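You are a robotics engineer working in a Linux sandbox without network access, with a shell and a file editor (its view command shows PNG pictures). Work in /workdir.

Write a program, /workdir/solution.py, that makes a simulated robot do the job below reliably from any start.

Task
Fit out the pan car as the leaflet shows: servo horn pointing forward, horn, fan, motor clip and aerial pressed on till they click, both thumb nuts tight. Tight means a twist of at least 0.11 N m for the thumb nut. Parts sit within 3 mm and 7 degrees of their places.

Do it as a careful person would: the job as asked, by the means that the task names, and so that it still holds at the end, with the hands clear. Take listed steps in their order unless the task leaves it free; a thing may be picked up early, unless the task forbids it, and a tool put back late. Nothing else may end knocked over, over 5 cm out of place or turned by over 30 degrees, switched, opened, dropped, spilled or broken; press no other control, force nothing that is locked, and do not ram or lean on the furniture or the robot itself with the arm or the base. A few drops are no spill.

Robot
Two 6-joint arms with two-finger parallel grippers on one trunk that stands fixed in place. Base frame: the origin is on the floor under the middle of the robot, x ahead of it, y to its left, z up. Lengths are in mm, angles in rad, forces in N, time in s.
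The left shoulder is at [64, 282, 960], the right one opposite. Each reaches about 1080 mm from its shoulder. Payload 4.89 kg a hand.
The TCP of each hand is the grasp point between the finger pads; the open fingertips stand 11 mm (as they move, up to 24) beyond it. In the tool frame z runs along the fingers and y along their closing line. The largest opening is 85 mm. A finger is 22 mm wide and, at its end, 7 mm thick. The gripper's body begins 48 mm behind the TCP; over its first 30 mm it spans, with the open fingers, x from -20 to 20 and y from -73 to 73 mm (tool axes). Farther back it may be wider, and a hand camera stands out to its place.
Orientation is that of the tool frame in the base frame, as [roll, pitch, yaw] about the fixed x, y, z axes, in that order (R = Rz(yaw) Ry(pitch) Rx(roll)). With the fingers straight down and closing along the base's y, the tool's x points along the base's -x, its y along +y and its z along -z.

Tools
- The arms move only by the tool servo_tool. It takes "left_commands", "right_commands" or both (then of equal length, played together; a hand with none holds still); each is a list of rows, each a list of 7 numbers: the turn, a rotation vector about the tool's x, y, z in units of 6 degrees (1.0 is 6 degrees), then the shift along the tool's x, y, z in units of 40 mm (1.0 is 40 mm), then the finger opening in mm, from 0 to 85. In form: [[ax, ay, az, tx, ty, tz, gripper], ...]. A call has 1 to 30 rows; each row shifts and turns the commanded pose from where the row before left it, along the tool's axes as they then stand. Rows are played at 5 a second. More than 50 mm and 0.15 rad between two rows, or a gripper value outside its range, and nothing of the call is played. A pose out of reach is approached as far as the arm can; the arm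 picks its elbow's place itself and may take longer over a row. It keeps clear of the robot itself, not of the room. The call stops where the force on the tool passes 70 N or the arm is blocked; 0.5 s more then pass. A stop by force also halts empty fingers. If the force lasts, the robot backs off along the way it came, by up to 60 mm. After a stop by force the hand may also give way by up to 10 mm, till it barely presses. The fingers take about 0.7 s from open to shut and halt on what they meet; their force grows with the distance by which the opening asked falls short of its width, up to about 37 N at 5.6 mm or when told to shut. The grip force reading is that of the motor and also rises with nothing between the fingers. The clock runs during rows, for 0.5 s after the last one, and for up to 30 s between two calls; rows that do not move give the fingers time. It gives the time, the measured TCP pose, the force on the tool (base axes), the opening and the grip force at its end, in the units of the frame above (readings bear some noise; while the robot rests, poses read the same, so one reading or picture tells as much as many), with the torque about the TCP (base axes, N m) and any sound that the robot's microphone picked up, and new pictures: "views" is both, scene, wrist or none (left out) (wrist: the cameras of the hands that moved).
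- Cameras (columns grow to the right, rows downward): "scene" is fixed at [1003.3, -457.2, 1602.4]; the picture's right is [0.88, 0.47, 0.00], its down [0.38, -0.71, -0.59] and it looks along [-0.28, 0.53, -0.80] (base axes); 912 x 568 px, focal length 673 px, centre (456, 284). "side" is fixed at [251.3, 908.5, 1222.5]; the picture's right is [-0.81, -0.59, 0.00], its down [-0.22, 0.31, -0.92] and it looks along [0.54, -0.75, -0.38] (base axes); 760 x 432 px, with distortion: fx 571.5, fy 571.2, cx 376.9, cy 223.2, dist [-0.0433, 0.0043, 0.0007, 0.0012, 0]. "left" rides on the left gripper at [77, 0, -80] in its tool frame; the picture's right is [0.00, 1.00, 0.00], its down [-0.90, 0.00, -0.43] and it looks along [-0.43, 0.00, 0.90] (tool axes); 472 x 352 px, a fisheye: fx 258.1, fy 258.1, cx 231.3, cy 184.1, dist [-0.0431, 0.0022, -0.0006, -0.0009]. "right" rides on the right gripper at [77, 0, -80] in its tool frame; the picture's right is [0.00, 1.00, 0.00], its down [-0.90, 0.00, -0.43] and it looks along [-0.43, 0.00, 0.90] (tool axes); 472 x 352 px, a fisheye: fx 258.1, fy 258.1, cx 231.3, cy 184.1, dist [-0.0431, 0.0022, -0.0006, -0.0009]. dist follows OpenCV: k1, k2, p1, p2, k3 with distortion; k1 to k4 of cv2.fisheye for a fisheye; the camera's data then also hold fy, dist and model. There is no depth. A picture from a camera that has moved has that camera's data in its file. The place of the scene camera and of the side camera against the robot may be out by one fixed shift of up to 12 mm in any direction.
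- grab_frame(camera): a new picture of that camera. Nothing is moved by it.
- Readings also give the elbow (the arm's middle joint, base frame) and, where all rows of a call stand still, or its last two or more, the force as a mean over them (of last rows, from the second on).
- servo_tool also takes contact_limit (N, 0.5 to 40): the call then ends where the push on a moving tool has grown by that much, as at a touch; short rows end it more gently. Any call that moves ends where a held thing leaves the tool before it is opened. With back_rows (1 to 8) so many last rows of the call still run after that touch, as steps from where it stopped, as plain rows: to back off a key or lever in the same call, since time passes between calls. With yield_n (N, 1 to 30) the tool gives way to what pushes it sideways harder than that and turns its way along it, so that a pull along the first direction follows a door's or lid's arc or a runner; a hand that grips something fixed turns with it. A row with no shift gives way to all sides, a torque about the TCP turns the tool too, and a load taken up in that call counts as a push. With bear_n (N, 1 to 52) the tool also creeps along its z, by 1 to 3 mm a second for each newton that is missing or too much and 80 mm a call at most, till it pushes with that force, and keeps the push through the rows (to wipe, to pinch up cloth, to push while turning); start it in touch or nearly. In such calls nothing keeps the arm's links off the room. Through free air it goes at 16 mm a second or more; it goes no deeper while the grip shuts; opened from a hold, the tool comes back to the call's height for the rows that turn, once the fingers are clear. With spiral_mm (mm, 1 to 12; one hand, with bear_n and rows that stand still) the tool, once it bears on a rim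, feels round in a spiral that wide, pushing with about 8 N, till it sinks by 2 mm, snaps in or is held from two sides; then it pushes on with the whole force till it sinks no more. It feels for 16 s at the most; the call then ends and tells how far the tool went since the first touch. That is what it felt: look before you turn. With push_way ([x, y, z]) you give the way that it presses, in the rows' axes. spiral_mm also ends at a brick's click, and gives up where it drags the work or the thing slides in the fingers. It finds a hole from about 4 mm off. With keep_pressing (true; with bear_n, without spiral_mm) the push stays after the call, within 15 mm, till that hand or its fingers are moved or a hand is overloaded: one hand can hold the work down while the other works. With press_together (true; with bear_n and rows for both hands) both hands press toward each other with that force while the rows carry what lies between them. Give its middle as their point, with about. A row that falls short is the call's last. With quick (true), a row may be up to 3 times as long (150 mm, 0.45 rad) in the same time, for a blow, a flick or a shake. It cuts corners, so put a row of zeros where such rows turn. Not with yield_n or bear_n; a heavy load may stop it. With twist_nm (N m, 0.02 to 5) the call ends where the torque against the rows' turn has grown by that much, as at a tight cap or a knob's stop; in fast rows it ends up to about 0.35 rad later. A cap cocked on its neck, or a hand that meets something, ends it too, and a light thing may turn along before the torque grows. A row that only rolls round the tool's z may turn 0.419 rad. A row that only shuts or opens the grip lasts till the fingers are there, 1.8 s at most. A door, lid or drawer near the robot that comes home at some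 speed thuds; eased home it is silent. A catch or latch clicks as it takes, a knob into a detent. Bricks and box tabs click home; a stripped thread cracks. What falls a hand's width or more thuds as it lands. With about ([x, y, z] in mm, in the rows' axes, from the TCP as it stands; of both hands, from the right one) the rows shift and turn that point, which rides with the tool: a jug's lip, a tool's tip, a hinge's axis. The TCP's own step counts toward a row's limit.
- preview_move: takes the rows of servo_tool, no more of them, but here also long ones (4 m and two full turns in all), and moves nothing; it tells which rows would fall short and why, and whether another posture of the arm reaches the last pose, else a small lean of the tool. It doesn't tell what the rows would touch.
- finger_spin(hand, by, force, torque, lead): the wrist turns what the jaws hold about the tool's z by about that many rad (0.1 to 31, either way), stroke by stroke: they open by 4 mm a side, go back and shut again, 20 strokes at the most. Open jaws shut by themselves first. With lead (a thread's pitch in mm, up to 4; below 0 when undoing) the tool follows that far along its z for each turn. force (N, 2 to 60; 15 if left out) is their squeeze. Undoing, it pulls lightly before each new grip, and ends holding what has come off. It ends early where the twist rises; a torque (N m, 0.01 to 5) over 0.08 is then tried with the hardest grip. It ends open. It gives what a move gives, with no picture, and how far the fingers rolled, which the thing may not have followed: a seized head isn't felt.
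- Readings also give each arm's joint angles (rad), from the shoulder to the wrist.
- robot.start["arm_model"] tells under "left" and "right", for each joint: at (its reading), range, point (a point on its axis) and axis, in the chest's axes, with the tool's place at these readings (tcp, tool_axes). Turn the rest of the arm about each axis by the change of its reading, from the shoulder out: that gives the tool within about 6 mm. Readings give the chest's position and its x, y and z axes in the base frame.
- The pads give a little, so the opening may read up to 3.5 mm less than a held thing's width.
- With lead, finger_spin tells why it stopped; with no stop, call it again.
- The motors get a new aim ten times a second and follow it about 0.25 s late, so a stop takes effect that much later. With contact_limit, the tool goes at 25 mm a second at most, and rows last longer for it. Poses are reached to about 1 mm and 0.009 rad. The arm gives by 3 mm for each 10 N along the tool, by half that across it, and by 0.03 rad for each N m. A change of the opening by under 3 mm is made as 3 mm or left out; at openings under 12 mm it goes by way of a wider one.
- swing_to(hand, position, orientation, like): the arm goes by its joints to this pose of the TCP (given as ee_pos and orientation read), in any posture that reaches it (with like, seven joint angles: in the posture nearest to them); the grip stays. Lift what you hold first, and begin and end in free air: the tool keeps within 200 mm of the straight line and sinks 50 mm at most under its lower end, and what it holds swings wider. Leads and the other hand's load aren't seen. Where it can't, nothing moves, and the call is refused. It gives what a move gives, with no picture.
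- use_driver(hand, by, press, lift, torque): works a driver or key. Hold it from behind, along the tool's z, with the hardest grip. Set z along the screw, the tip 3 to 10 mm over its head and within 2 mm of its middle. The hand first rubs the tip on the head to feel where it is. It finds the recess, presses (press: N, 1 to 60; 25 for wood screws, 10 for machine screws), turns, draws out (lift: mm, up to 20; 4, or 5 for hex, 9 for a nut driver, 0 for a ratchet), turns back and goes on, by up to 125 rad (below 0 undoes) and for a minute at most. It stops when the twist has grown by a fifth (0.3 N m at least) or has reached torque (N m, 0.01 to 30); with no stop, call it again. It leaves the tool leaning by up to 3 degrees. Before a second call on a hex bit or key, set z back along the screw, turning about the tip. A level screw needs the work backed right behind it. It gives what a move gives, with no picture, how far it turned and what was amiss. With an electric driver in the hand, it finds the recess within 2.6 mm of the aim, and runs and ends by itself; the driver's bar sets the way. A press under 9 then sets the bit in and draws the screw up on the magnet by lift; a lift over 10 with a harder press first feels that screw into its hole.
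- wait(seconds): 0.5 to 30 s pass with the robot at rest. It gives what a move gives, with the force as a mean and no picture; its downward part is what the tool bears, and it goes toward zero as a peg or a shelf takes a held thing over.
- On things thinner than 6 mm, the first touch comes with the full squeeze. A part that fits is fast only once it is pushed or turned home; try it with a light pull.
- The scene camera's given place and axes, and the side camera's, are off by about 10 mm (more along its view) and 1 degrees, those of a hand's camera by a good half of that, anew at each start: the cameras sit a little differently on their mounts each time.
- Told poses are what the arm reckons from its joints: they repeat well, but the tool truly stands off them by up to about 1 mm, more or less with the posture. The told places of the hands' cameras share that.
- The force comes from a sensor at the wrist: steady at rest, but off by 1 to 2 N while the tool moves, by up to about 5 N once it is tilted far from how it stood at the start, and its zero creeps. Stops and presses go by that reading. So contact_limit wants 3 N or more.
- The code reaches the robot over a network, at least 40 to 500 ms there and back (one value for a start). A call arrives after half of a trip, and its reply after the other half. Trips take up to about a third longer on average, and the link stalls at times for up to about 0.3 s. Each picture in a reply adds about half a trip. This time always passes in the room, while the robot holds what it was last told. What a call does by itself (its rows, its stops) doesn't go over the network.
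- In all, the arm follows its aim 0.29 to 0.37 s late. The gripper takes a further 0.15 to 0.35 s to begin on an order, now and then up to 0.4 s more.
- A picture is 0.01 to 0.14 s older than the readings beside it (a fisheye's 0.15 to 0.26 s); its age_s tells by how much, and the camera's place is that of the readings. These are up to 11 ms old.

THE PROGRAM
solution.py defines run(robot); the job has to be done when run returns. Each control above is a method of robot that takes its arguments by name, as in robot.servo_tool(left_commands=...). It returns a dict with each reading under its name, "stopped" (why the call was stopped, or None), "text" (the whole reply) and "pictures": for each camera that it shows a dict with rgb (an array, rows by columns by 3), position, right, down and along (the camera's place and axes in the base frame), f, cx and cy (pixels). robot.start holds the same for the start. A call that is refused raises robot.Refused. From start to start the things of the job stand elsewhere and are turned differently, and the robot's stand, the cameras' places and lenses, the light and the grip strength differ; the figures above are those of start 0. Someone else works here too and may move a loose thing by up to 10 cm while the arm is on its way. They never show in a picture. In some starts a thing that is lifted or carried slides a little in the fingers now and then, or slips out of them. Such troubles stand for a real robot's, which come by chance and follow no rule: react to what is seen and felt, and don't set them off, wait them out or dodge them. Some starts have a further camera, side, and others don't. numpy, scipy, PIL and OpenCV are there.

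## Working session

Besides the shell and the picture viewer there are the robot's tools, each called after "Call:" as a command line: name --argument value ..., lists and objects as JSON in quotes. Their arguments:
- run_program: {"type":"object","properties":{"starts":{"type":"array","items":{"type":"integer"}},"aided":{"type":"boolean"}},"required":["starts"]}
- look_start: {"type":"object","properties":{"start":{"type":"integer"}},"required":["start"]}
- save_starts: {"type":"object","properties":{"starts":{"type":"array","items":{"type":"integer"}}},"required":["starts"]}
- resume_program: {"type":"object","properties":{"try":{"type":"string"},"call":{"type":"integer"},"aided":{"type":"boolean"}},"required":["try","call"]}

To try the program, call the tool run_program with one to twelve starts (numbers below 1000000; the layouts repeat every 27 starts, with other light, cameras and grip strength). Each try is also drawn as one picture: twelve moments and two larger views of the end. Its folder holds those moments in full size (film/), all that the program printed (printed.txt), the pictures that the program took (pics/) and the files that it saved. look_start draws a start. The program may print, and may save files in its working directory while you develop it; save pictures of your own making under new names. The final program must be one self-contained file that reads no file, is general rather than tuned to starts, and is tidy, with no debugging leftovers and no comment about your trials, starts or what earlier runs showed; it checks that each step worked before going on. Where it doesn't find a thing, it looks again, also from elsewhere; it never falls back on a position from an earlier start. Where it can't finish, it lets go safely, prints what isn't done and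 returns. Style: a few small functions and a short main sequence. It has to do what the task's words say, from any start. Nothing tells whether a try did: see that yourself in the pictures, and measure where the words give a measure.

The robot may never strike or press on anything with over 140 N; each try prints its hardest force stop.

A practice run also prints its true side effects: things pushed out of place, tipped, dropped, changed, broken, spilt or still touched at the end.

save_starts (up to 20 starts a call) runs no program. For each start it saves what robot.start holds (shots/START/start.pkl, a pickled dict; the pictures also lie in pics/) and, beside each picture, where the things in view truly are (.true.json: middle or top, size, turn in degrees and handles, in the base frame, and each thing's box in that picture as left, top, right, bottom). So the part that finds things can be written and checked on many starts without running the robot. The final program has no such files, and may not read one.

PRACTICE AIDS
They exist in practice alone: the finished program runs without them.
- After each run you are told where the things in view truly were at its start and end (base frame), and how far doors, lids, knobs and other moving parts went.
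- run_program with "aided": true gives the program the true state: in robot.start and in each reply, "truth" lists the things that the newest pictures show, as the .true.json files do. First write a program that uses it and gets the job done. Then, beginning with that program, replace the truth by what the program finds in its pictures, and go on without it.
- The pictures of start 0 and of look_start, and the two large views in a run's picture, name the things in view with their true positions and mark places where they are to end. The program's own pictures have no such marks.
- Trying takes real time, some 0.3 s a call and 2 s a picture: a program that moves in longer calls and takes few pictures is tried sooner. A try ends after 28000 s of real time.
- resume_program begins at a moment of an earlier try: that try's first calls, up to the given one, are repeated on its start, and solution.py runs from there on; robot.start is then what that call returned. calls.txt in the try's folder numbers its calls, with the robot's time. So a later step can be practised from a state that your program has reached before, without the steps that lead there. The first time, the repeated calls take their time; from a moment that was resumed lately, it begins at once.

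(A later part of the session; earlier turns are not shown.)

```bash
cd /workdir && ls && wc -l src/*.py
```

```text
ba.py
bak
base0.py
build.sh
car0.pkl
crop.py
dimfit.py
fing.pkl
geo.py
lg.sh
lib.py
m1.py
m2.py
m3.py
m_survey.py
models_fit.py
models_q.py
ortho.py
osheet.py
parts0_left.pkl
parts0_right.pkl
parts22.pkl
pics
resume.txt
runs
shots
sm.sh
solution.py
src
start0
stats.py
surv.py
t1.py
t10.py
t11.py
t12.py
t13.py
t14.py
t15.py
t16.py
t17.py
t18.py
t19.py
t2.py
t20.py
t21.py
t22.py
t23.py
t24.py
t25.py
t3.py
t4.py
t5.py
t6.py
t7.py
t8.py
t9.py
tab.py
tools_view.py
v
  161 src/a_geometry.py
  281 src/b_models.py
  108 src/c_view.py
  158 src/d_find.py
  155 src/e_hand.py
   70 src/f_bench.py
  147 src/g_plan.py
  336 src/h_work.py
   49 src/z_dev.py
 1465 total
```

```bash
cd /workdir && cat src/h_work.py
```

```text
# ---------------------------------------------------------------- looking

FOUND = 0.3


def travel(hand, bench, goal):
    """Goes to the goal over whatever is in between, and returns the view from there."""
    hand.move(*route(hand, bench, goal), look=True)
    return hand.view()


def park(hand):
    home = shift(560, 520 * hand.sign, 1000) @ DOWN
    if gap(hand.pose, home)[0] > 5:
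        hand.move(hand.drawn_in(raised(hand.pose, max(920 - hand.pose[2, 3], 0))), home)


def survey(hands, bench):
    """Looks over the whole table with both hand cameras and finds the car and the loose parts."""
    views = []
    for hand, lanes in zip(hands[::-1], ((-260, -60), (120, 320, 520, 700))):
        park(hands[hand.sign > 0])
        seen, hand.opening = [], 85
        for T in ([shift(760, y, 950) @ turn(y=5) for y in lanes] + [shift(930, y, 930) @ turn(y=-15) for y in lanes[::-1]]):
            hand.move(T @ DOWN, look=True)
            seen.append(hand.view())
        if not hand.calibrated:
            hand.calibrate(seen)
        views += seen
        [DEV.keep('survey', v) for v in seen]  #D
    coarse, fine = Chart(views, (590, -420), (1240, 860), 4), Chart(views, (590, -420), (1200, 800), 2)
    bench.find_bystanders(coarse)
    bench.find_car(coarse)
    for part in sorted(bench.parts, key=lambda part: (part.name == 'foam bumper', -np.ptp(part.shape.corners))):
        if not part.fitted:
            bench.find_part(fine, part)
    bench.edge = bench.edge or min(part.middle()[0] for part in bench.parts)


def find_again(hands, bench, part):
    """Looks for a part from above where it last was, in its seat too, and failing that over the whole table."""
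    middle = part.middle()[:2]
    hand = min(hands, key=lambda hand: np.linalg.norm(hand.base[:2] - middle) + 60 * (hand.sign < 0))
    park(hands[hand.sign > 0])
    hand.opening = 85
    view = travel(hand, bench, hand.drawn_in(shift(*middle, 900) @ turn(y=5) @ DOWN))
    if bench.car_lost:
        return survey(hands, bench)
    if gap(part.pose, bench.seat(part))[0] < part.entry + 30:
        with suppress(Trouble):
            return measure_seated(bench, part, view, part.proud)
    score = bench.find_part(Chart([view], middle - 150, middle + 150, 1.6), part)
    DEV.show('again', view, [(part.shape, part.pose)], (*middle, TABLE), 160, 600)  #D
    if score < 0.42:
        part.blanks.append(middle)
        survey(hands, bench)


def measure_car(bench, view, spread):
    others = [(part.shape, bench.seat(part)) for part in bench.parts if part.fitted]
    T, met = fit(bench.chassis, bench.car, view, spread, others=others)
    DEV.log('  car', met, DEV.rv(inverse(bench.car) @ T))  #D
    DEV.show('car', view, [(bench.chassis, T)] + others, (view.eye @ shift(z=150))[:3, 3], 90)  #D
    if met < 0.21:
        bench.car_lost = True
        raise Trouble('the car is not where it was')
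    bench.car = T


def measure_hold(hand, view, T, spread):
    """Measures how the load, which is close to T, sits in the fingers; returns the share of its edges that show.

    The spread is given level along the pads, across them and upwards.
    """
    along = unit(np.cross(hand.pose[:3, 1], (0, 0, 1)))
    pose, met = fit(hand.load.squashed or hand.load.shape, T, view, spread, np.c_[along, np.cross((0, 0, 1), along), (0, 0, 1)])
    DEV.log('  hold', met, (pose - T)[:3, 3] @ hand.pose[:3, :3], spin_of(inverse(hand.pose) @ pose @ inverse(T) @ hand.pose), DEV.error(hand, pose))  #D
    DEV.show('hold', view, [(hand.load.squashed or hand.load.shape, pose)], apply(pose, hand.load.shape.middle), 12 + np.ptp(hand.load.shape.corners) / 2)  #D
    hand.hold = inverse(hand.pose) @ pose
    return met


def measure_seated(bench, part, view, slack=0.0):
    """Makes sure that the view shows the part in its seat, or at most slack above it."""
    measure_car(bench, view, (1.5, 1.5, 0.5, 0.1, 0.1, 0.5))
    seat = bench.car @ bench.twin(part, part.pose)
    part.pose, met = fit(part.shape, raised(seat, slack / 2), view, (1.5, 1.5, 0.5 + slack / 2, 1, 1, 3), others=bench.things(but=part))
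    suits = agreement(view, part.shape, part.pose)
    DEV.log('  CHECK', part.name, met, DEV.rv(inverse(seat) @ part.pose), suits)  #D
    DEV.show('check', view, [(part.shape, part.pose)] + bench.things(but=part)[3:], part.middle(), 15 + np.ptp(part.shape.corners) / 2)  #D
    if met < 0.2 or slack and met * suits < FOUND ** 2 or not bench.holds(part, slack):
        raise Trouble('it does not show in its seat')


# ---------------------------------------------------------------- handling

def lower(hand, goal, opening):
    """Brings the open fingers straight down to the goal."""
    hand.opening = min(opening, 85)
    hand.move(raised(goal, HOVER - 5), rest=3)
    hand.move(raised(goal, 20))
    if hand.move(goal, contact_limit=8):
        raise Trouble('the fingers met something')


def grip(hand, width, shut_to=0):
    hand.gripped = width
    hand.set_opening(shut_to)
    hand.move(look=True)
    if not (shut_to + 0.6 if shut_to else max(width - 5.5, 0.6)) < hand.width() < width + 2.5:
        hand.set_opening(hand.width() + 12)
        raise Trouble('the fingers did not shut on it')


def release(hand, margin, rise):
    hand.load = None
    hand.set_opening(max(hand.gripped + margin, 12))
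    hand.move(hand.drawn_in(raised(hand.pose, rise)))


def swivel(hand, part, grasp, T, skew):
    """Turns a part on the table some way towards T, with the open fingers astride it."""
    opening, pivot = gape(grasp.width, skew) + 6, shift(*apply(T, grasp.centre))
    lower(hand, T @ grasp.pose @ shift(z=fingertip(grasp.width) - fingertip(opening)), opening)
    turns = [pivot @ turn(z=angle * np.sign(skew)) @ inverse(pivot) for angle in range(3, 34, 3)]
    hand.play([step @ hand.pose for step in turns], contact_limit=8)
    hand.move(hand.drawn_in(raised(hand.pose, HOVER)))
    part.pose = turns[-2] @ part.pose


def sight(hand, bench, part, goal):
    """Looks at the part from above the goal; returns how it has moved from where it was thought to be."""
    expected, middle, hand.opening = part.pose, part.middle(), 85
    view = travel(hand, bench, raised(goal, HOVER))
    score = bench.find_part(Chart([view], middle[:2] - 90, middle[:2] + 90, 1.2), part)
    seen = min(part.twins(part.pose), key=lambda twin: gap(twin, expected)[1])
    DEV.log('  seen', score, DEV.rv(inverse(expected) @ seen), DEV.error(hand, seen, part))  #D
    DEV.show('seen', view, [(part.shape, seen)], middle, 12 + np.ptp(part.shape.corners) / 2)  #D
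    if score < FOUND:
        part.pose = expected
        raise Trouble('it is not where it was')
    part.pose = frame(seen[:3, 3], expected[:3, :3]) if part.is_round(seen) and gap(seen, expected)[1] < 90 else seen
    return part.pose @ inverse(expected)


def pick(hand, bench, part, grasp, T):
    """Takes the part, which will stand as T has it once the fingers are shut; returns False if a new plan is needed."""
    skew = min((heading(T @ inverse(twin)) for twin in part.twins(part.pose) if twin[2, :3] @ T[2, :3] > 0.99), key=abs)
    planned, T = T, sight(hand, bench, part, T @ grasp.pose) @ T
    if gap(planned, T)[0] > 8 or gap(planned, T)[1] > 8 or hand.posture(raised(T @ grasp.pose, 20))[0] > STRETCH + 1:
        return False
    if abs(skew) > 25:
        return swivel(hand, part, grasp, T, skew)
    lower(hand, T @ grasp.pose, gape(grasp.width, skew) + 10)
    grip(hand, grasp.width, part.shut_to)
    hand.load, hand.taken_at, part.fast, play = part, hand.pose, False, 1 + abs(skew) / 10
    measure_hold(hand, hand.view(), T, (play, 1 if part.squashed else 0.3, 0.01, 0.01, 0.01, 2 * play))
    hand.move(hand.drawn_in(raised(hand.pose, HOVER)))
    return True


def nudge(hands, bench, part):
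    """Pushes a part that no grasp reaches over the table, with the shut fingertips."""
    hand, start, step = plan_nudge(hands, bench, part)
    park(hands[hand.sign > 0])
    moved = sight(hand, bench, part, raised(start, 20))
    if gap(moved @ start, start)[0] < 4:
        hand.set_opening(0)
        lower(hand, start, 0)
        hand.move(shift(*step + 4 * unit(step)) @ start, contact_limit=10)
        part.pose = shift(*(hand.pose - start)[:2, 3]) @ part.pose
        hand.move(raised(hand.pose, HOVER))


def set_down(hand, bench, goal):
    """Lowers the load till it stands on the table, with the tool close to the goal, and lets go."""
    hand.move(*route(hand, bench, raised(goal, 18)))
    hand.move(raised(goal, -3), contact_limit=4)
    hand.load.pose = goal @ hand.hold
    release(hand, 9, HOVER)


def insert(hand, bench, twin):
    """Brings the load over its seat, measures both there, and lowers it in."""
    part = hand.load
    view = travel(hand, bench, raised(bench.car @ twin @ inverse(hand.hold), part.entry + 18))
    _T, _m = fit(part.squashed or part.shape, hand.pose @ hand.hold, view, (3, 0.1, 3, 0.2, 6, 0.3), hand.pose[:3, :3]); DEV.log('  wide', _m, (_T - hand.pose @ hand.hold)[:3, 3] @ hand.pose[:3, :3], spin_of(inverse(hand.pose) @ _T @ inverse(hand.hold)))  #D
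    if measure_hold(hand, view, hand.pose @ hand.hold, (0.1, 0.001, 3, 0.01, 0.3, 0.1)) < 0.1:
        raise Trouble('it sits askew in the fingers')
    view.blockers.append((part.shape, hand.pose @ hand.hold))
    measure_car(bench, view, (2, 2, 0.5, 0.1, 0.1, 0.7))
    goal = bench.car @ twin @ inverse(hand.hold)
    hand.move(raised(goal, part.entry + 8), rest=1)
    hand.move(raised(goal, -6), contact_limit=5)
    DEV.log('  seated', (hand.pose - goal)[:3, 3])  #D
    if (hand.pose - goal)[2, 3] > part.proud:
        hand.bear(8, spiral_mm=3)
        DEV.log('  spiral', (hand.pose - goal)[:3, 3])  #D
    if (hand.pose - goal)[2, 3] > part.proud:
        raise Trouble('it does not go in')


def press(hand, clicks):
    """Pushes down, harder and harder, till a further click is heard; returns whether one was."""
    for force in (18, 32, 50):
        if hand.clicks == clicks:
            hand.bear(force)
    return hand.clicks > clicks


def poke(hand, bench, part):
    """Presses a part that lies loose in its seat home with the shut fingertips; returns whether it clicked."""
    top, clicks = raised(bench.seat(part), part.shape.high[2]), hand.clicks
    poses = np.array([top @ turn(z=yaw) @ turn(y=180 + lean) @ shift(8 * np.sign(lean), 0, -fingertip(0))
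                      for yaw in range(0, 360, 90) for lean in range(-30, 31, 5)])
    goal = min(poses[hand.reaches(raised(poses, 30))], key=lambda T: tilt(T) + abs(hand.posture(T)[1]) / 100)
    hand.opening = 0
    hand.move(*route(hand, bench, raised(goal, 12)), rest=2)
    hand.move(raised(goal, -4), contact_limit=5)
    clicked = press(hand, clicks)
    hand.move(raised(goal, 12))
    return clicked


def screw(hand, bench, part):
    """Runs the nut that sits on its stud down, by its upper end; returns whether it came tight."""
    width = part.grasps[0].width
    goal = shift(*bench.seat(part)[:3, 3]) @ shift(z=8.9 + fingertip(width)) @ DOWN
    hand.opening = width + 10
    hand.move(*route(hand, bench, raised(goal, 15)))
    for _ in range(9):
        hand.set_opening(width + 10)
        hand.align(goal)
        if stopped := hand.spin(by=7.7, force=20, torque=0.15, lead=0.3):
            break
    hand.set_opening(width + 10)
    hand.align(raised(hand.pose, 12))
    return 'torque asked for' in stopped


def seat(hand, bench, T):
    """Puts the load in its seat, turned as T has it, and lets go; what clicks in the grip is pressed home first."""
    part, clicks = hand.load, hand.clicks
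    twin = bench.twin(part, T)
    insert(hand, bench, twin)
    part.pose = bench.car @ twin
    part.fast = part.fastening == 'press' and press(hand, clicks)
    release(hand, 4, 12)


def fasten(hand, bench, part):
    """Fastens a part that is in its seat, and looks at the result."""
    if part.fastening and not part.fast:
        part.fast = (screw if part.fastening == 'screw' else poke)(hand, bench, part)
        if not part.fast:
            raise Trouble('it does not get tight' if part.fastening == 'screw' else 'it does not click')
    hand.opening = 85
    hand.move(hand.drawn_in(raised(hand.pose, 35)), look=True)
    measure_seated(bench, part, hand.view())
    part.fitted = True


def slide_car(hand, bench, goal):
    """Takes the car by its battery and slides it over the table."""
    battery = next(part for part in bench.parts if part.name == 'battery')
    costs, stands = effort(hand, battery, bench.seat(battery), Relief(bench.things(but=battery)))
    holds, way = inverse(bench.car) @ stands @ np.array([grasp.pose for grasp in battery.grasps]), (goal - bench.car)[:3, 3]
    costs = np.where(hand.reaches(raised(goal @ holds, HOVER)), costs + [grasp.cost for grasp in battery.grasps], np.inf)
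    if costs.min() == np.inf:
        raise Trouble('no grasp reaches the car')
    hand.opening, width = 85, battery.grasps[0].width
    measure_car(bench, travel(hand, bench, raised(bench.car @ holds[costs.argmin()], HOVER)), (2, 2, 0.5, 0.1, 0.1, 0.7))
    lower(hand, bench.car @ holds[costs.argmin()], width + 10)
    grip(hand, width)
    DEV.log('  slide', way)  #D
    start = hand.pose
    try:
        hand.play([shift(*share * way) @ start for share in np.linspace(0, 1, 2 + int(np.linalg.norm(way) / 6))])
    finally:
        bench.car = shift(*(hand.pose - start)[:2, 3]) @ bench.car
        release(hand, 9, HOVER)
    hand.opening = 85
    hand.move(look=True, rest=4)
    for spread in ((4, 4, 0.1, 0.1, 0.1, 2), (1.5, 1.5, 0.5, 0.1, 0.1, 0.7)):
        measure_car(bench, hand.view(), spread)


def place_car(hands, bench, part):
    """Draws the car near for a nut that is out of reach, and puts it back afterwards."""
    goal = nearer(hands[0], bench, part) if part.fastening == 'screw' else bench.home
    if goal is not None and gap(goal, bench.car)[0] > (1 if part.fastening == 'screw' else 20):
        bench.home = bench.car if bench.home is None else bench.home
        park(hands[1])
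        slide_car(hands[0], bench, goal)


def let_go(hand, bench):
    """Puts what the hand holds back where it was taken, and lifts the hand clear."""
    with suppress(Trouble):
        hand.move(hand.drawn_in(raised(hand.pose, max(TABLE + 110 - hand.pose[2, 3], 0))))
        if hand.load:
            set_down(hand, bench, hand.taken_at)
    hand.load = None


def carry(hands, bench, part):
    """Takes the part to its seat, or to a better place on the table."""
    if not (planned := plan(hands, bench, part)):
        return nudge(hands, bench, part)
    hand, grasp, source, goal = planned
    park(hands[hand.sign > 0])
    if not pick(hand, bench, part, grasp, source):
        return
    if gap(goal, bench.seat(part))[0] < 15:
        seat(hand, bench, goal)
    else:
        set_down(hand, bench, goal @ inverse(hand.hold))


def fit_part(hands, bench, part):
    """Brings the part to its seat and fastens it; after a mishap it finds the part again and goes on from there."""
    for _ in range(16):
        try:
            if bench.holds(part, part.proud):
                return fasten(hands[0], bench, part)
            place_car(hands, bench, part)
            carry(hands, bench, part)
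        except Trouble as trouble:
            print(f'{part.name}: {trouble}')
            DEV.log('  TROUBLE', part.name, trouble); DEV.troubles += 1  #D
            if DEV.troubles > DEV.most: raise  #D
            for hand in hands:
                let_go(hand, bench)
            find_again(hands, bench, part)
    raise Trouble(f'the {part.name} could not be fitted')
```

```bash
cd /workdir && cat src/a_geometry.py src/b_models.py
```

```text
"""Fits out the pan car, step by step as its leaflet shows.

Every thing is described by a few solids. The hand cameras find the things by colour and then
measure them by fitting the solids' edges to the pictures. Lengths are in mm, angles in degrees,
poses are 4 x 4 matrices.
"""
import itertools
from contextlib import suppress
from dataclasses import dataclass, field
from functools import lru_cache
from operator import itemgetter

import cv2
import numpy as np
from scipy.spatial.transform import Rotation

TABLE = 740.0
DECK = 8.8
first = itemgetter(0)


class Trouble(Exception):
    """A step did not go as it should."""


# ---------------------------------------------------------------- poses and solids

def frame(place, axes):
    T = np.eye(4)
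    T[:3, :3], T[:3, 3] = axes, place
    return T


def shift(x=0.0, y=0.0, z=0.0):
    return frame((x, y, z), np.eye(3))


def turn(x=0.0, y=0.0, z=0.0):
    return frame(0, Rotation.from_rotvec(np.radians([x, y, z])).as_matrix())


def spin_of(T):
    return np.degrees(Rotation.from_matrix(T[:3, :3]).as_rotvec())


def inverse(T):
    return frame(-T[:3, 3] @ T[:3, :3], T[:3, :3].T)


def apply(T, points):
    return np.asarray(points) @ T[:3, :3].T + T[:3, 3]


def unit(v):
    return v / (np.linalg.norm(v, axis=-1, keepdims=True) + 1e-12)


def heading(T):
    return np.degrees(np.arctan2(T[1, 0] - T[0, 1], T[0, 0] + T[1, 1]))


def gap(A, B):
    """Distance and angle between two poses."""
    return np.linalg.norm(A[:3, 3] - B[:3, 3]), np.linalg.norm(spin_of(inverse(A) @ B))


def prism(outline, low, high, colour='grey', along='z'):
    """A solid as its two end rings; the outline gives the two other coordinates in their order."""
    outline = np.asarray(outline, float)
    return np.array([np.insert(outline, 'xyz'.index(along), end, axis=1) for end in (low, high)]), colour


def circle(r, a=0.0, b=0.0, sides=24):
    t = np.arange(sides) * 2 * np.pi / sides
    return np.c_[a + r * np.cos(t), b + r * np.sin(t)]


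def oblong(half_a, half_b, a=0.0, b=0.0):
    return np.array([(1, 1), (-1, 1), (-1, -1), (1, -1)]) * (half_a, half_b) + (a, b)


def mirrored(half):
    return list(half) + [(a, -b) for a, b in half[::-1]]


def mark(outline, z, colour='black'):
    """A label or hole on a level face."""
    return prism(outline, z, z, colour)


class Shape:
    """A union of solids: knows its edges and what it hides."""

    def __init__(self, solids, spacing=1.5):
        self.solids = solids
        self.corners = np.concatenate([rings.reshape(-1, 3) for rings, _ in solids])
        self.low, self.high = self.corners.min(0), self.corners.max(0)
        self.middle = (self.low + self.high) / 2
        planes, edges, count, self.colours = [], [], 0, []
        for rings, colour in solids:
            n = rings.shape[1]
            area = unit(np.cross(rings[0], np.roll(rings[0], -1, 0)).sum(0))
            sides = unit(np.cross(np.roll(rings[0], -1, 0) - rings[0], area))
            rise = rings[1, 0] - rings[0, 0]
            up = unit(rise) if rise.any() else np.array([0, 0, 1.0])
            for i in range(n):
                a, b = count + i, count + (i + 1) % n
                edges.append((a + n, b + n, up, sides[i] if rise.any() else up, colour))
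                if rise.any():
                    edges += [(a, b, -up, sides[i], colour), (a, a + n, sides[i - 1], sides[i], colour)]
            if rise.any():
                normals, on = np.r_[sides, [-up, up]], np.r_[rings[0], rings[:, 0]]
                planes.append(np.c_[normals, (normals * on).sum(1)])
                self.colours.append(colour)
            count += 2 * n
        self.planes = np.concatenate(planes).astype(np.float32)
        self.starts = np.cumsum([0] + [len(p) for p in planes[:-1]])
        if spacing:
            self.sample_edges(edges, spacing)

    def sample_edges(self, edges, spacing):
        a, b, n1, n2, colours = (np.array(column) for column in zip(*edges))
        counts = np.ceil(np.linalg.norm(self.corners[b] - self.corners[a], axis=1) / spacing).astype(int)
        share = np.concatenate([(np.arange(c) + 0.5) / c for c in counts])[:, None]
        a, b, n1, n2, colours = (np.repeat(v, counts, axis=0) for v in (a, b, n1, n2, colours))
        points = self.corners[a] * (1 - share) + self.corners[b] * share
        cosine = (n1 * n2).sum(1)
        alike = colours[:, None] == np.array(self.colours)
        filled = sum((self.holds(points + 0.3 * (i * n1 + j * n2)) & alike).any(1).astype(int)
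                     for i in (-1, 1) for j in (-1, 1))
        painted = (cosine > 0.9999) & (n1[:, 2] > 0.9999)
        keep = painted | np.where(cosine < 0.8, (filled != 2) & (filled != 4), ~self.holds(points + 0.3 * n1).any(1))
        self.ends, self.share = (a[keep], b[keep]), share[keep]
        self.points, self.tangents = points[keep], unit(self.corners[b] - self.corners[a])[keep]
        self.faces, self.sharp = (n1[keep], n2[keep]), (painted | (cosine < 0.8))[keep]

    def holds(self, points):
        outside = points.astype(np.float32) @ self.planes[:, :3].T - self.planes[:, 3]
        return np.maximum.reduceat(outside, self.starts, axis=1) < 0

    def hides(self, eye, points, margin=-0.25):
        """Whether the shape, grown by margin, lies between the eye and each point (in its own frame)."""
        room = self.planes[:, 3] + margin - self.planes[:, :3] @ eye.astype(np.float32)
        speed = (points - eye).astype(np.float32) @ self.planes[:, :3].T + np.float32(1e-7)
        t = room / speed
        enter = np.maximum.reduceat(np.where(speed < 0, t, 0), self.starts, axis=1)
        leave = np.minimum.reduceat(np.where(speed > 0, t, 1), self.starts, axis=1)
        return (enter < leave).any(1)

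    def outline_from(self, eye):
        """Indices of the edge points that show from the eye (in the shape's frame)."""
        one, two = ((normals * (eye - self.points)).sum(1) > 0 for normals in self.faces)
        shown = np.flatnonzero((one | two) & (self.sharp | (one != two)))
        return shown[~self.hides(eye, self.points[shown])]


def lying(shape, R):
    """The pose in which the shape, turned by R, lies on the table's plane, centred on the origin."""
    corners = apply(R, shape.corners)
    x, y, _ = (corners.min(0) + corners.max(0)) / 2
    return shift(-x, -y, -corners[:, 2].min()) @ R

# ---------------------------------------------------------------- the things of the job

def transponder():
    return [prism(oblong(8.9, 10.8), 0, 13.6, 'red'), mark(oblong(7.2, 3.7), 13.6, 'white')]


def servo():
    body = oblong(9.8, 19.8)
    return [prism(body, 0, 15.5, 'purple'), prism(body, 15.5, 24.5), prism(body, 24.5, 32.6, 'purple'),
            prism(oblong(8.9, 27), 25.2, 27, 'purple'), prism(circle(8.3, 0, -10), 32.6, 37.6, 'purple'),
            prism(circle(2.3, 0, -10, 12), 37.6, 43, 'brass')]


def horn():
    return [prism(circle(7), 0, 9.2, 'white'), prism(mirrored([(4, 5.6), (24, 3.5)]), 0, 4.4, 'white'),
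            mark(circle(2.8, sides=12), 9.2), prism(circle(2, 19.8, sides=8), 7.4, 9)]


def controller():
    return ([prism(oblong(18.6, 15.8), 0, 15, 'blue'), prism(oblong(17, 15), 15, 19.6, 'blue')]
            + [prism(circle(1.2, x, y, 8), 19.6, 23.4) for x, y in oblong(11.6, 11.6)])


def receiver():
    return [prism(oblong(17.8, 11.8), 0, 15.8, 'white')] + [
        mark(oblong(2.9, 1.1, x, y), 15.8) for x in (-13.5, 13.5) for y in (-6, -2, 2, 6)]


def fan():
    return ([prism(oblong(15, 15), 0, 10, 'black'), mark(circle(13), 10), mark(circle(4.5, sides=12), 10, 'white')]
            + [mark(circle(2.1, x, y, 8), 10) for x, y in oblong(11.6, 11.6)])


def motor():
    can = circle(17.6, 0, 17.7, 32)
    return [prism(can, 17, 25.5, 'black', 'y'), prism(can, -20, 17, 'grey', 'y'), prism(can, -25.5, -20, 'purple', 'y'),
            prism(circle(10.3, 0, 17.7), -38.4, -31.8, 'black', 'y')]


def clip():
    arc = circle(1)[1:12]
    inner, outer = (np.r_[[(r, 0)], r * arc + (0, 1.8), [(-r, 0)]] for r in (18.7, 23.3))
    return [prism([inner[i], outer[i], outer[i + 1], inner[i + 1]], -6.8, 6.8, 'red', 'y') for i in range(12)]


def battery():
    return [prism(oblong(23.2, 47.7), 0, 25, 'yellow'), mark(oblong(16.8, 40.4), 25)]


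def strap():
    return ([prism(oblong(7.9, 67.8), 0, 3.2, 'orange'), prism(oblong(7.9, 46.3), 3.2, 10, 'orange')]
            + [mark(circle(3.2, 0, y, 12), 3.2, 'carbon') for y in (-60, 60)])


def nut():
    return [prism(circle(9.2), 3, 13, 'brass'), prism(circle(5.6), 0.1, 3, 'brass'),
            prism(circle(3, sides=12), 0, 0.1, 'black'), mark(circle(3, sides=12), 13)]


def foam(squash=1.0):
    outline = mirrored([(-12.9, 64.8), (-0.8, 65.7), (11.9, 57.3), (21.6, 38), (24.8, 14.5)])
    solids = [prism(outline, 0, 17.6, 'carbon')] + [mark(circle(3.7, 0, y, 12), 17.6, 'hole') for y in (-30, 30)]
    return [(rings * (squash, 1, 1), colour) for rings, colour in solids]


def brace():
    return ([prism(mirrored([(8.9, 36), (6, 39.7), (-6, 39.7), (-8.9, 36)]), 0, 8.6, 'green')]
            + [mark(circle(r, 0, y, 12), 8.6) for r, y in ((3.6, -30), (4.5, -14), (4.5, 0), (4.5, 14), (3.6, 30))])


def aerial():
    return [prism(circle(7.5), 0, 13, 'pink'), prism(circle(1.8, sides=12), 13, 78, 'pink'),
            prism(circle(2.2, sides=12), 78, 85, 'black')]


def pocket(x, y, half_x, half_y, floor, rim):
    return ([prism(oblong(0.1, half_y, x + s * half_x, y), floor, rim, 'black') for s in (-1, 1)]
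            + [prism(oblong(half_x, 0.1, x, y + s * half_y), floor, rim, 'black') for s in (-1, 1)])


def chassis():
    """x is forward, y to the car's left, z up from the table."""
    plate = [(-166.5, 28.5), (-160.3, 39.7), (-149, 41.3), (-79.1, 42.4), (-69.7, 56.4), (-52.5, 67.9), (-29.3, 67.8),
             (-19.6, 58.2), (50, 57.5), (92, 35.9), (125.7, 35), (136.2, 44), (167.2, 43.8), (173.3, 30)]
    solids = [mark(mirrored(plate), DECK, 'carbon'), prism(oblong(13.5, 17, 113.4), DECK, 18.8, 'black'),
              prism(circle(7.1, 23.5, 4), DECK, 9.5, 'black'), prism(circle(2.3, 23.5, 4, 12), 9.5, 22.7, 'black'),
              prism(circle(25, -145.6, 27.8), -38.1, -32, 'cream', 'y'),
              prism(circle(2.9, -145.6, 27.8, 12), -62, 62, 'black', 'y'),
              prism(oblong(11.7, 1.5, -108.5, 28.6), DECK, 36, 'blue'),
              prism(oblong(11.7, 1.3, -108.5, -29.3), DECK, 21.7, 'blue')]
    solids += pocket(-40.5, 0, 26.3, 51, DECK, 17) + pocket(23.5, 37.5, 21, 15.1, DECK, 14)
    solids += pocket(23.5, -34.5, 22, 19.2, DECK, 14.8) + pocket(71.5, 9.9, 13.1, 23.2, DECK, 20.5)
    solids += pocket(113.4, 0, 12, 14, 18.8, 23.7)
    for s in (-1, 1):
        solids += [prism(circle(4.7, -40.5, s * 60, 16), DECK, 34.2, 'blue'),
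                   prism(circle(2.3, -40.5, s * 60, 12), 34.2, 46),
                   prism(circle(2.7, 155.5, s * 30, 12), DECK, 58, 'black'),
                   prism(circle(27.8, -145.6, 27.8, 32), s * 62, s * 96.2, 'black', 'y'),
                   prism(circle(27.8, 112.5, 27.8, 32), s * 72, s * 94, 'black', 'y'),
                   prism([(97, s * 18), (126, s * 18), (118.6, s * 65.3), (106, s * 65.3)], 13, 13.5, 'black'),
                   prism(oblong(2.6, 5.3, -108.5 + s * 20.7, 18.5), DECK, 26.7, 'blue'),
                   prism(oblong(2.6, 3.8, -108.5 + s * 20.7, -18.1), DECK, 26.7, 'blue')]
        solids += [mark(circle(2.6, x, s * y, 8), DECK, 'grey') for x, y in ((-160.6, 24.2), (-88.6, 34), (-74.6, 30.1))]
    return solids


def leaflet():
    return [prism(oblong(6, 215, 12 * i + 4), 0, 20 * i + 20) for i in range(13)]


def shell():
    return [prism(oblong(210, 98), 0, 72, 'red'), prism(oblong(130, 55), 72, 110, 'red')]


def wooden_rest():
    return [prism(oblong(26, 26), 0, 22, 'wood')]


def fingertip(opening):
    """How far the fingertips stand beyond the TCP."""
    return np.sqrt(57.5 ** 2 - (opening / 2 - 5.5) ** 2) - 33


def gripper(opening):
    """The fingers and their links, in the tool frame."""
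    def link(y, z, radius, to_y, to_z):
        ends = np.r_[circle(radius, y, z, 16), circle(radius, to_y, to_z, 16)]
        return cv2.convexHull(np.float32(ends))[:, 0]

    y, z = opening / 2, fingertip(opening)
    pad = [(10.8, z - 37.2), (10.8, z - 3), (8, z - 0.1), (-8, z - 0.1), (-10.8, z - 3), (-10.8, z - 37.2)]
    solids = []
    for s in (-1, 1):
        solids += [prism(pad, s * (y + 0.2), s * (y + 1.8), 'black', 'y'), prism(pad, s * (y + 1.8), s * (y + 7), 'grey', 'y'),
                   prism(link(s * (y + 8.5), z - 44.3, 6.2, s * 13.2, -77), -10.8, 10.8, 'black', 'x'),
                   prism(link(s * (y + 25.7), z - 51.4, 6, s * (45 + 0.42 * y), -84), -11.8, 11.8, 'black', 'x')]
    return solids


def lattice(boxes, spacing):
    """Points on the skin of boxes, each given by its x, y and z ranges and mirrored in y."""
    points = []
    for box in boxes:
        steps = [np.linspace(a, b, int(np.ceil((b - a) / spacing)) + 1) for a, b in box]
        grid = np.array(list(itertools.product(*steps)))
        points += [grid[(grid[..., None] == box).any((1, 2))]]
    return np.concatenate(points + [p * (1, -1, 1) for p in points]).astype(np.float32)


@lru_cache(None)
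def hand_points(least, most):
    """Points on the fingers, and on the rest of the hand, as it works between two openings."""
    y, wide, z = least / 2, min(most, 85) / 2, fingertip(least)
    fingers = [((-8, 8), (y, wide + 7), (z - 1, z)), ((-11, 11), (y, wide + 7), (z - 10, z - 3)),
               ((-11, 11), (wide + 10, wide + 11), (z - 22, z - 12))]
    bulk = [((-8, 8), (y + 4, wide + 7), (z - 38, z - 24)), ((-14, 14), (y, wide + 28), (z - 60, z - 41)),
            ((-18, 18), (8, 46 + 0.5 * wide), (-84, -48)), ((-42, 42), (8, 38), (-290, -80)),
            ((62, 100), (8, 44), (-110, -84)), ((-70, -44), (8, 24), (-135, -86))]
    return lattice(fingers, 4), lattice(bulk, 16)


@dataclass
class Grasp:
    """The tool's pose and the pinched point in a part's frame, the width between the pads, and how poor a hold that is."""
    pose: np.ndarray
    centre: tuple
    width: float
    cost: float


ALONG_X, ALONG_Y = 90, 0
MAKESHIFT = 1.5


def pinch(yaw, width, centre, deepest=13, cost=0.0, leans=range(-60, 61, 10)):
    """The grasps that close on a part in one direction, with the centre inside the pads."""
    grasps = []
    for flip, lean, depth, aside in itertools.product((0, 180), leans, (1, 2.5, 4, 6, 9, 13), (-6, 0, 6)):
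        if depth <= deepest and (lean or not aside):
            pose = (shift(*centre) @ turn(z=flip + yaw) @ turn(y=180 + lean)
                    @ shift(aside, 0, depth - fingertip(width)))
            grasps.append(Grasp(pose, centre, width, cost + 1 / (1 + depth) + abs(aside) / 40))
    return grasps


def gape(width, skew):
    """The opening that takes in a bar lying at an angle to the pads."""
    return (width + 22 * np.sin(np.radians(abs(skew)))) / np.cos(np.radians(skew))


@dataclass(eq=False)
class Part:
    """A part: its seat on the car, how deep it goes in, how it can be held and how it is fastened.

    stances are the turns in which it can lie on the table, the usual one first; only a shaken part is
    expected in the others. A soft part is squashed by fingers that shut to shut_to.
    blanks are the places where it was looked for in vain.
    """
    name: str
    shape: Shape
    seat: tuple
    entry: float
    symmetry: int
    grasps: list
    fastening: str = ''
    stances: tuple = ((0, 0),)
    fuss: float = 6.0
    squashed: Shape = None
    shut_to: float = 0.0
    pose: np.ndarray = None
    blanks: list = field(default_factory=list)
    shaken: bool = False
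    fast: bool = False
    fitted: bool = False

    @property
    def proud(self):
        """How far above its seat it may come to rest before it is fastened."""
        return {'': 2.6, 'press': 3.2, 'poke': 6.5, 'screw': 6.3}[self.fastening]

    def middle(self):
        return apply(self.pose, self.shape.middle)

    def twins(self, T):
        """The poses in which the part looks as it does at T."""
        return np.array([T @ turn(z=360 * i / self.symmetry) for i in range(self.symmetry)])

    def is_round(self, T):
        return self.symmetry > 4 and abs(T[2, 2]) > 0.9

    def credit(self, places):
        """How far a sighting at each place deserves to be believed."""
        return 0.75 ** sum(np.linalg.norm(places - blank, axis=-1) < 20 for blank in self.blanks)

    def rests(self, step, tumbled=False):
        """Its poses on the table, step degrees apart."""
        poses = []
        for stance in self.stances[:None if tumbled else 1]:
            rest = lying(self.shape, turn(*stance))
            poses += [turn(z=yaw) @ rest for yaw in np.arange(0, 360 / (self.symmetry if abs(rest[2, 2]) > 0.9 else 1), step)]
        return poses


def parts_list():
    """The parts in the leaflet's order."""
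    def righting(yaw, width, centre):
        return pinch(yaw, width, centre, deepest=4, cost=MAKESHIFT, leans=range(-135, 136, 90))

    def block(z, x, y, height):
        return sum((pinch(yaw, width, (0, 0, z)) + righting(yaw, width, (0, 0, height / 2))
                    for yaw, width in ((ALONG_X, x), (ALONG_Y, y))), [])

    def bar(z, width, reach):
        return sum((pinch(ALONG_X, width, (0, y, z), cost=0.6 * abs(y) / reach) for y in (-reach, 0, reach)), [])

    def thumb_nut(side, y):
        grasps = pinch(ALONG_X, 18.4, (0, 0, 8), deepest=6) + righting(ALONG_X, 18.4, (0, 0, 8))
        return Part(f'{side} thumb nut', Shape(nut(), 1), (-40.5, y, 38), 8.6, 24, grasps, 'screw', box[:3], fuss=1e3)

    box = ((0, 0), (180, 0), (90, 0), (0, 90))
    return [
        Part('transponder', Shape(transponder()), (113.4, 0, 20.5), 4, 2, block(9, 17.8, 21.6, 13.6), '', box),
        Part('servo', Shape(servo()), (71.5, 9.9, DECK), 12, 1, bar(24, 19.6, 12) + righting(ALONG_Y, 54, (0, 0, 26)), '',
             ((0, 0), (0, 90), (0, -90))),
        Part('horn', Shape(horn(), 1), (71.5, 0, 47.4), 6, 1, pinch(ALONG_Y, 14, (0, 0, 6)), 'press'),
        Part('speed controller', Shape(controller()), (23.5, -34.5, DECK), 6.5, 2, block(11.5, 37.8, 31.6, 18), '', box),
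        Part('receiver', Shape(receiver()), (23.5, 37.5, DECK), 5.5, 2, block(11, 35.6, 23.6, 15.8), '', box),
        Part('fan', Shape(fan()), (23.5, -34.5, 29), 4, 4, pinch(ALONG_X, 30, (0, 0, 6)) + righting(ALONG_X, 30, (0, 0, 5)), 'press', box[:3]),
        Part('motor', Shape(motor()), (-108.5, 0, 10.8), 26, 1, bar(16, 35.4, 12) + pinch(ALONG_Y, 64, (0, -6.5, 16), cost=MAKESHIFT)),
        Part('motor clip', Shape(clip()), (-108.5, 18.5, 27), 10, 2, pinch(ALONG_X, 46.6, (0, 0, 2), leans=range(-105, 106, 5)),
             'poke', ((90, 0), (0, 0)), fuss=0.5),
        Part('battery', Shape(battery(), 2), (-40.5, 0, DECK), 8.5, 2, bar(17, 46.6, 25)),
        Part('strap', Shape(strap(), 2), (-40.5, 0, 35), 12, 2, bar(6, 15.8, 36)),
        thumb_nut('left', 60),
        thumb_nut('right', -60),
        Part('foam bumper', Shape(foam(), 2), (155.5, 0, DECK), 50, 1, pinch(ALONG_X, 37.7, (6, 0, 11)),
             squashed=Shape(foam(0.8), 2), shut_to=28),
        Part('brace', Shape(brace()), (155.5, 0, 26.6), 32, 2, bar(5.5, 17.8, 26)),
        Part('aerial', Shape(aerial()), (23.5, 4, 12), 11, 24, pinch(ALONG_X, 3.6, (0, 0, 22), deepest=6) + righting(ALONG_X, 15, (0, 0, 7)),
             'press', ((0, 0), (94, 0)))]
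```

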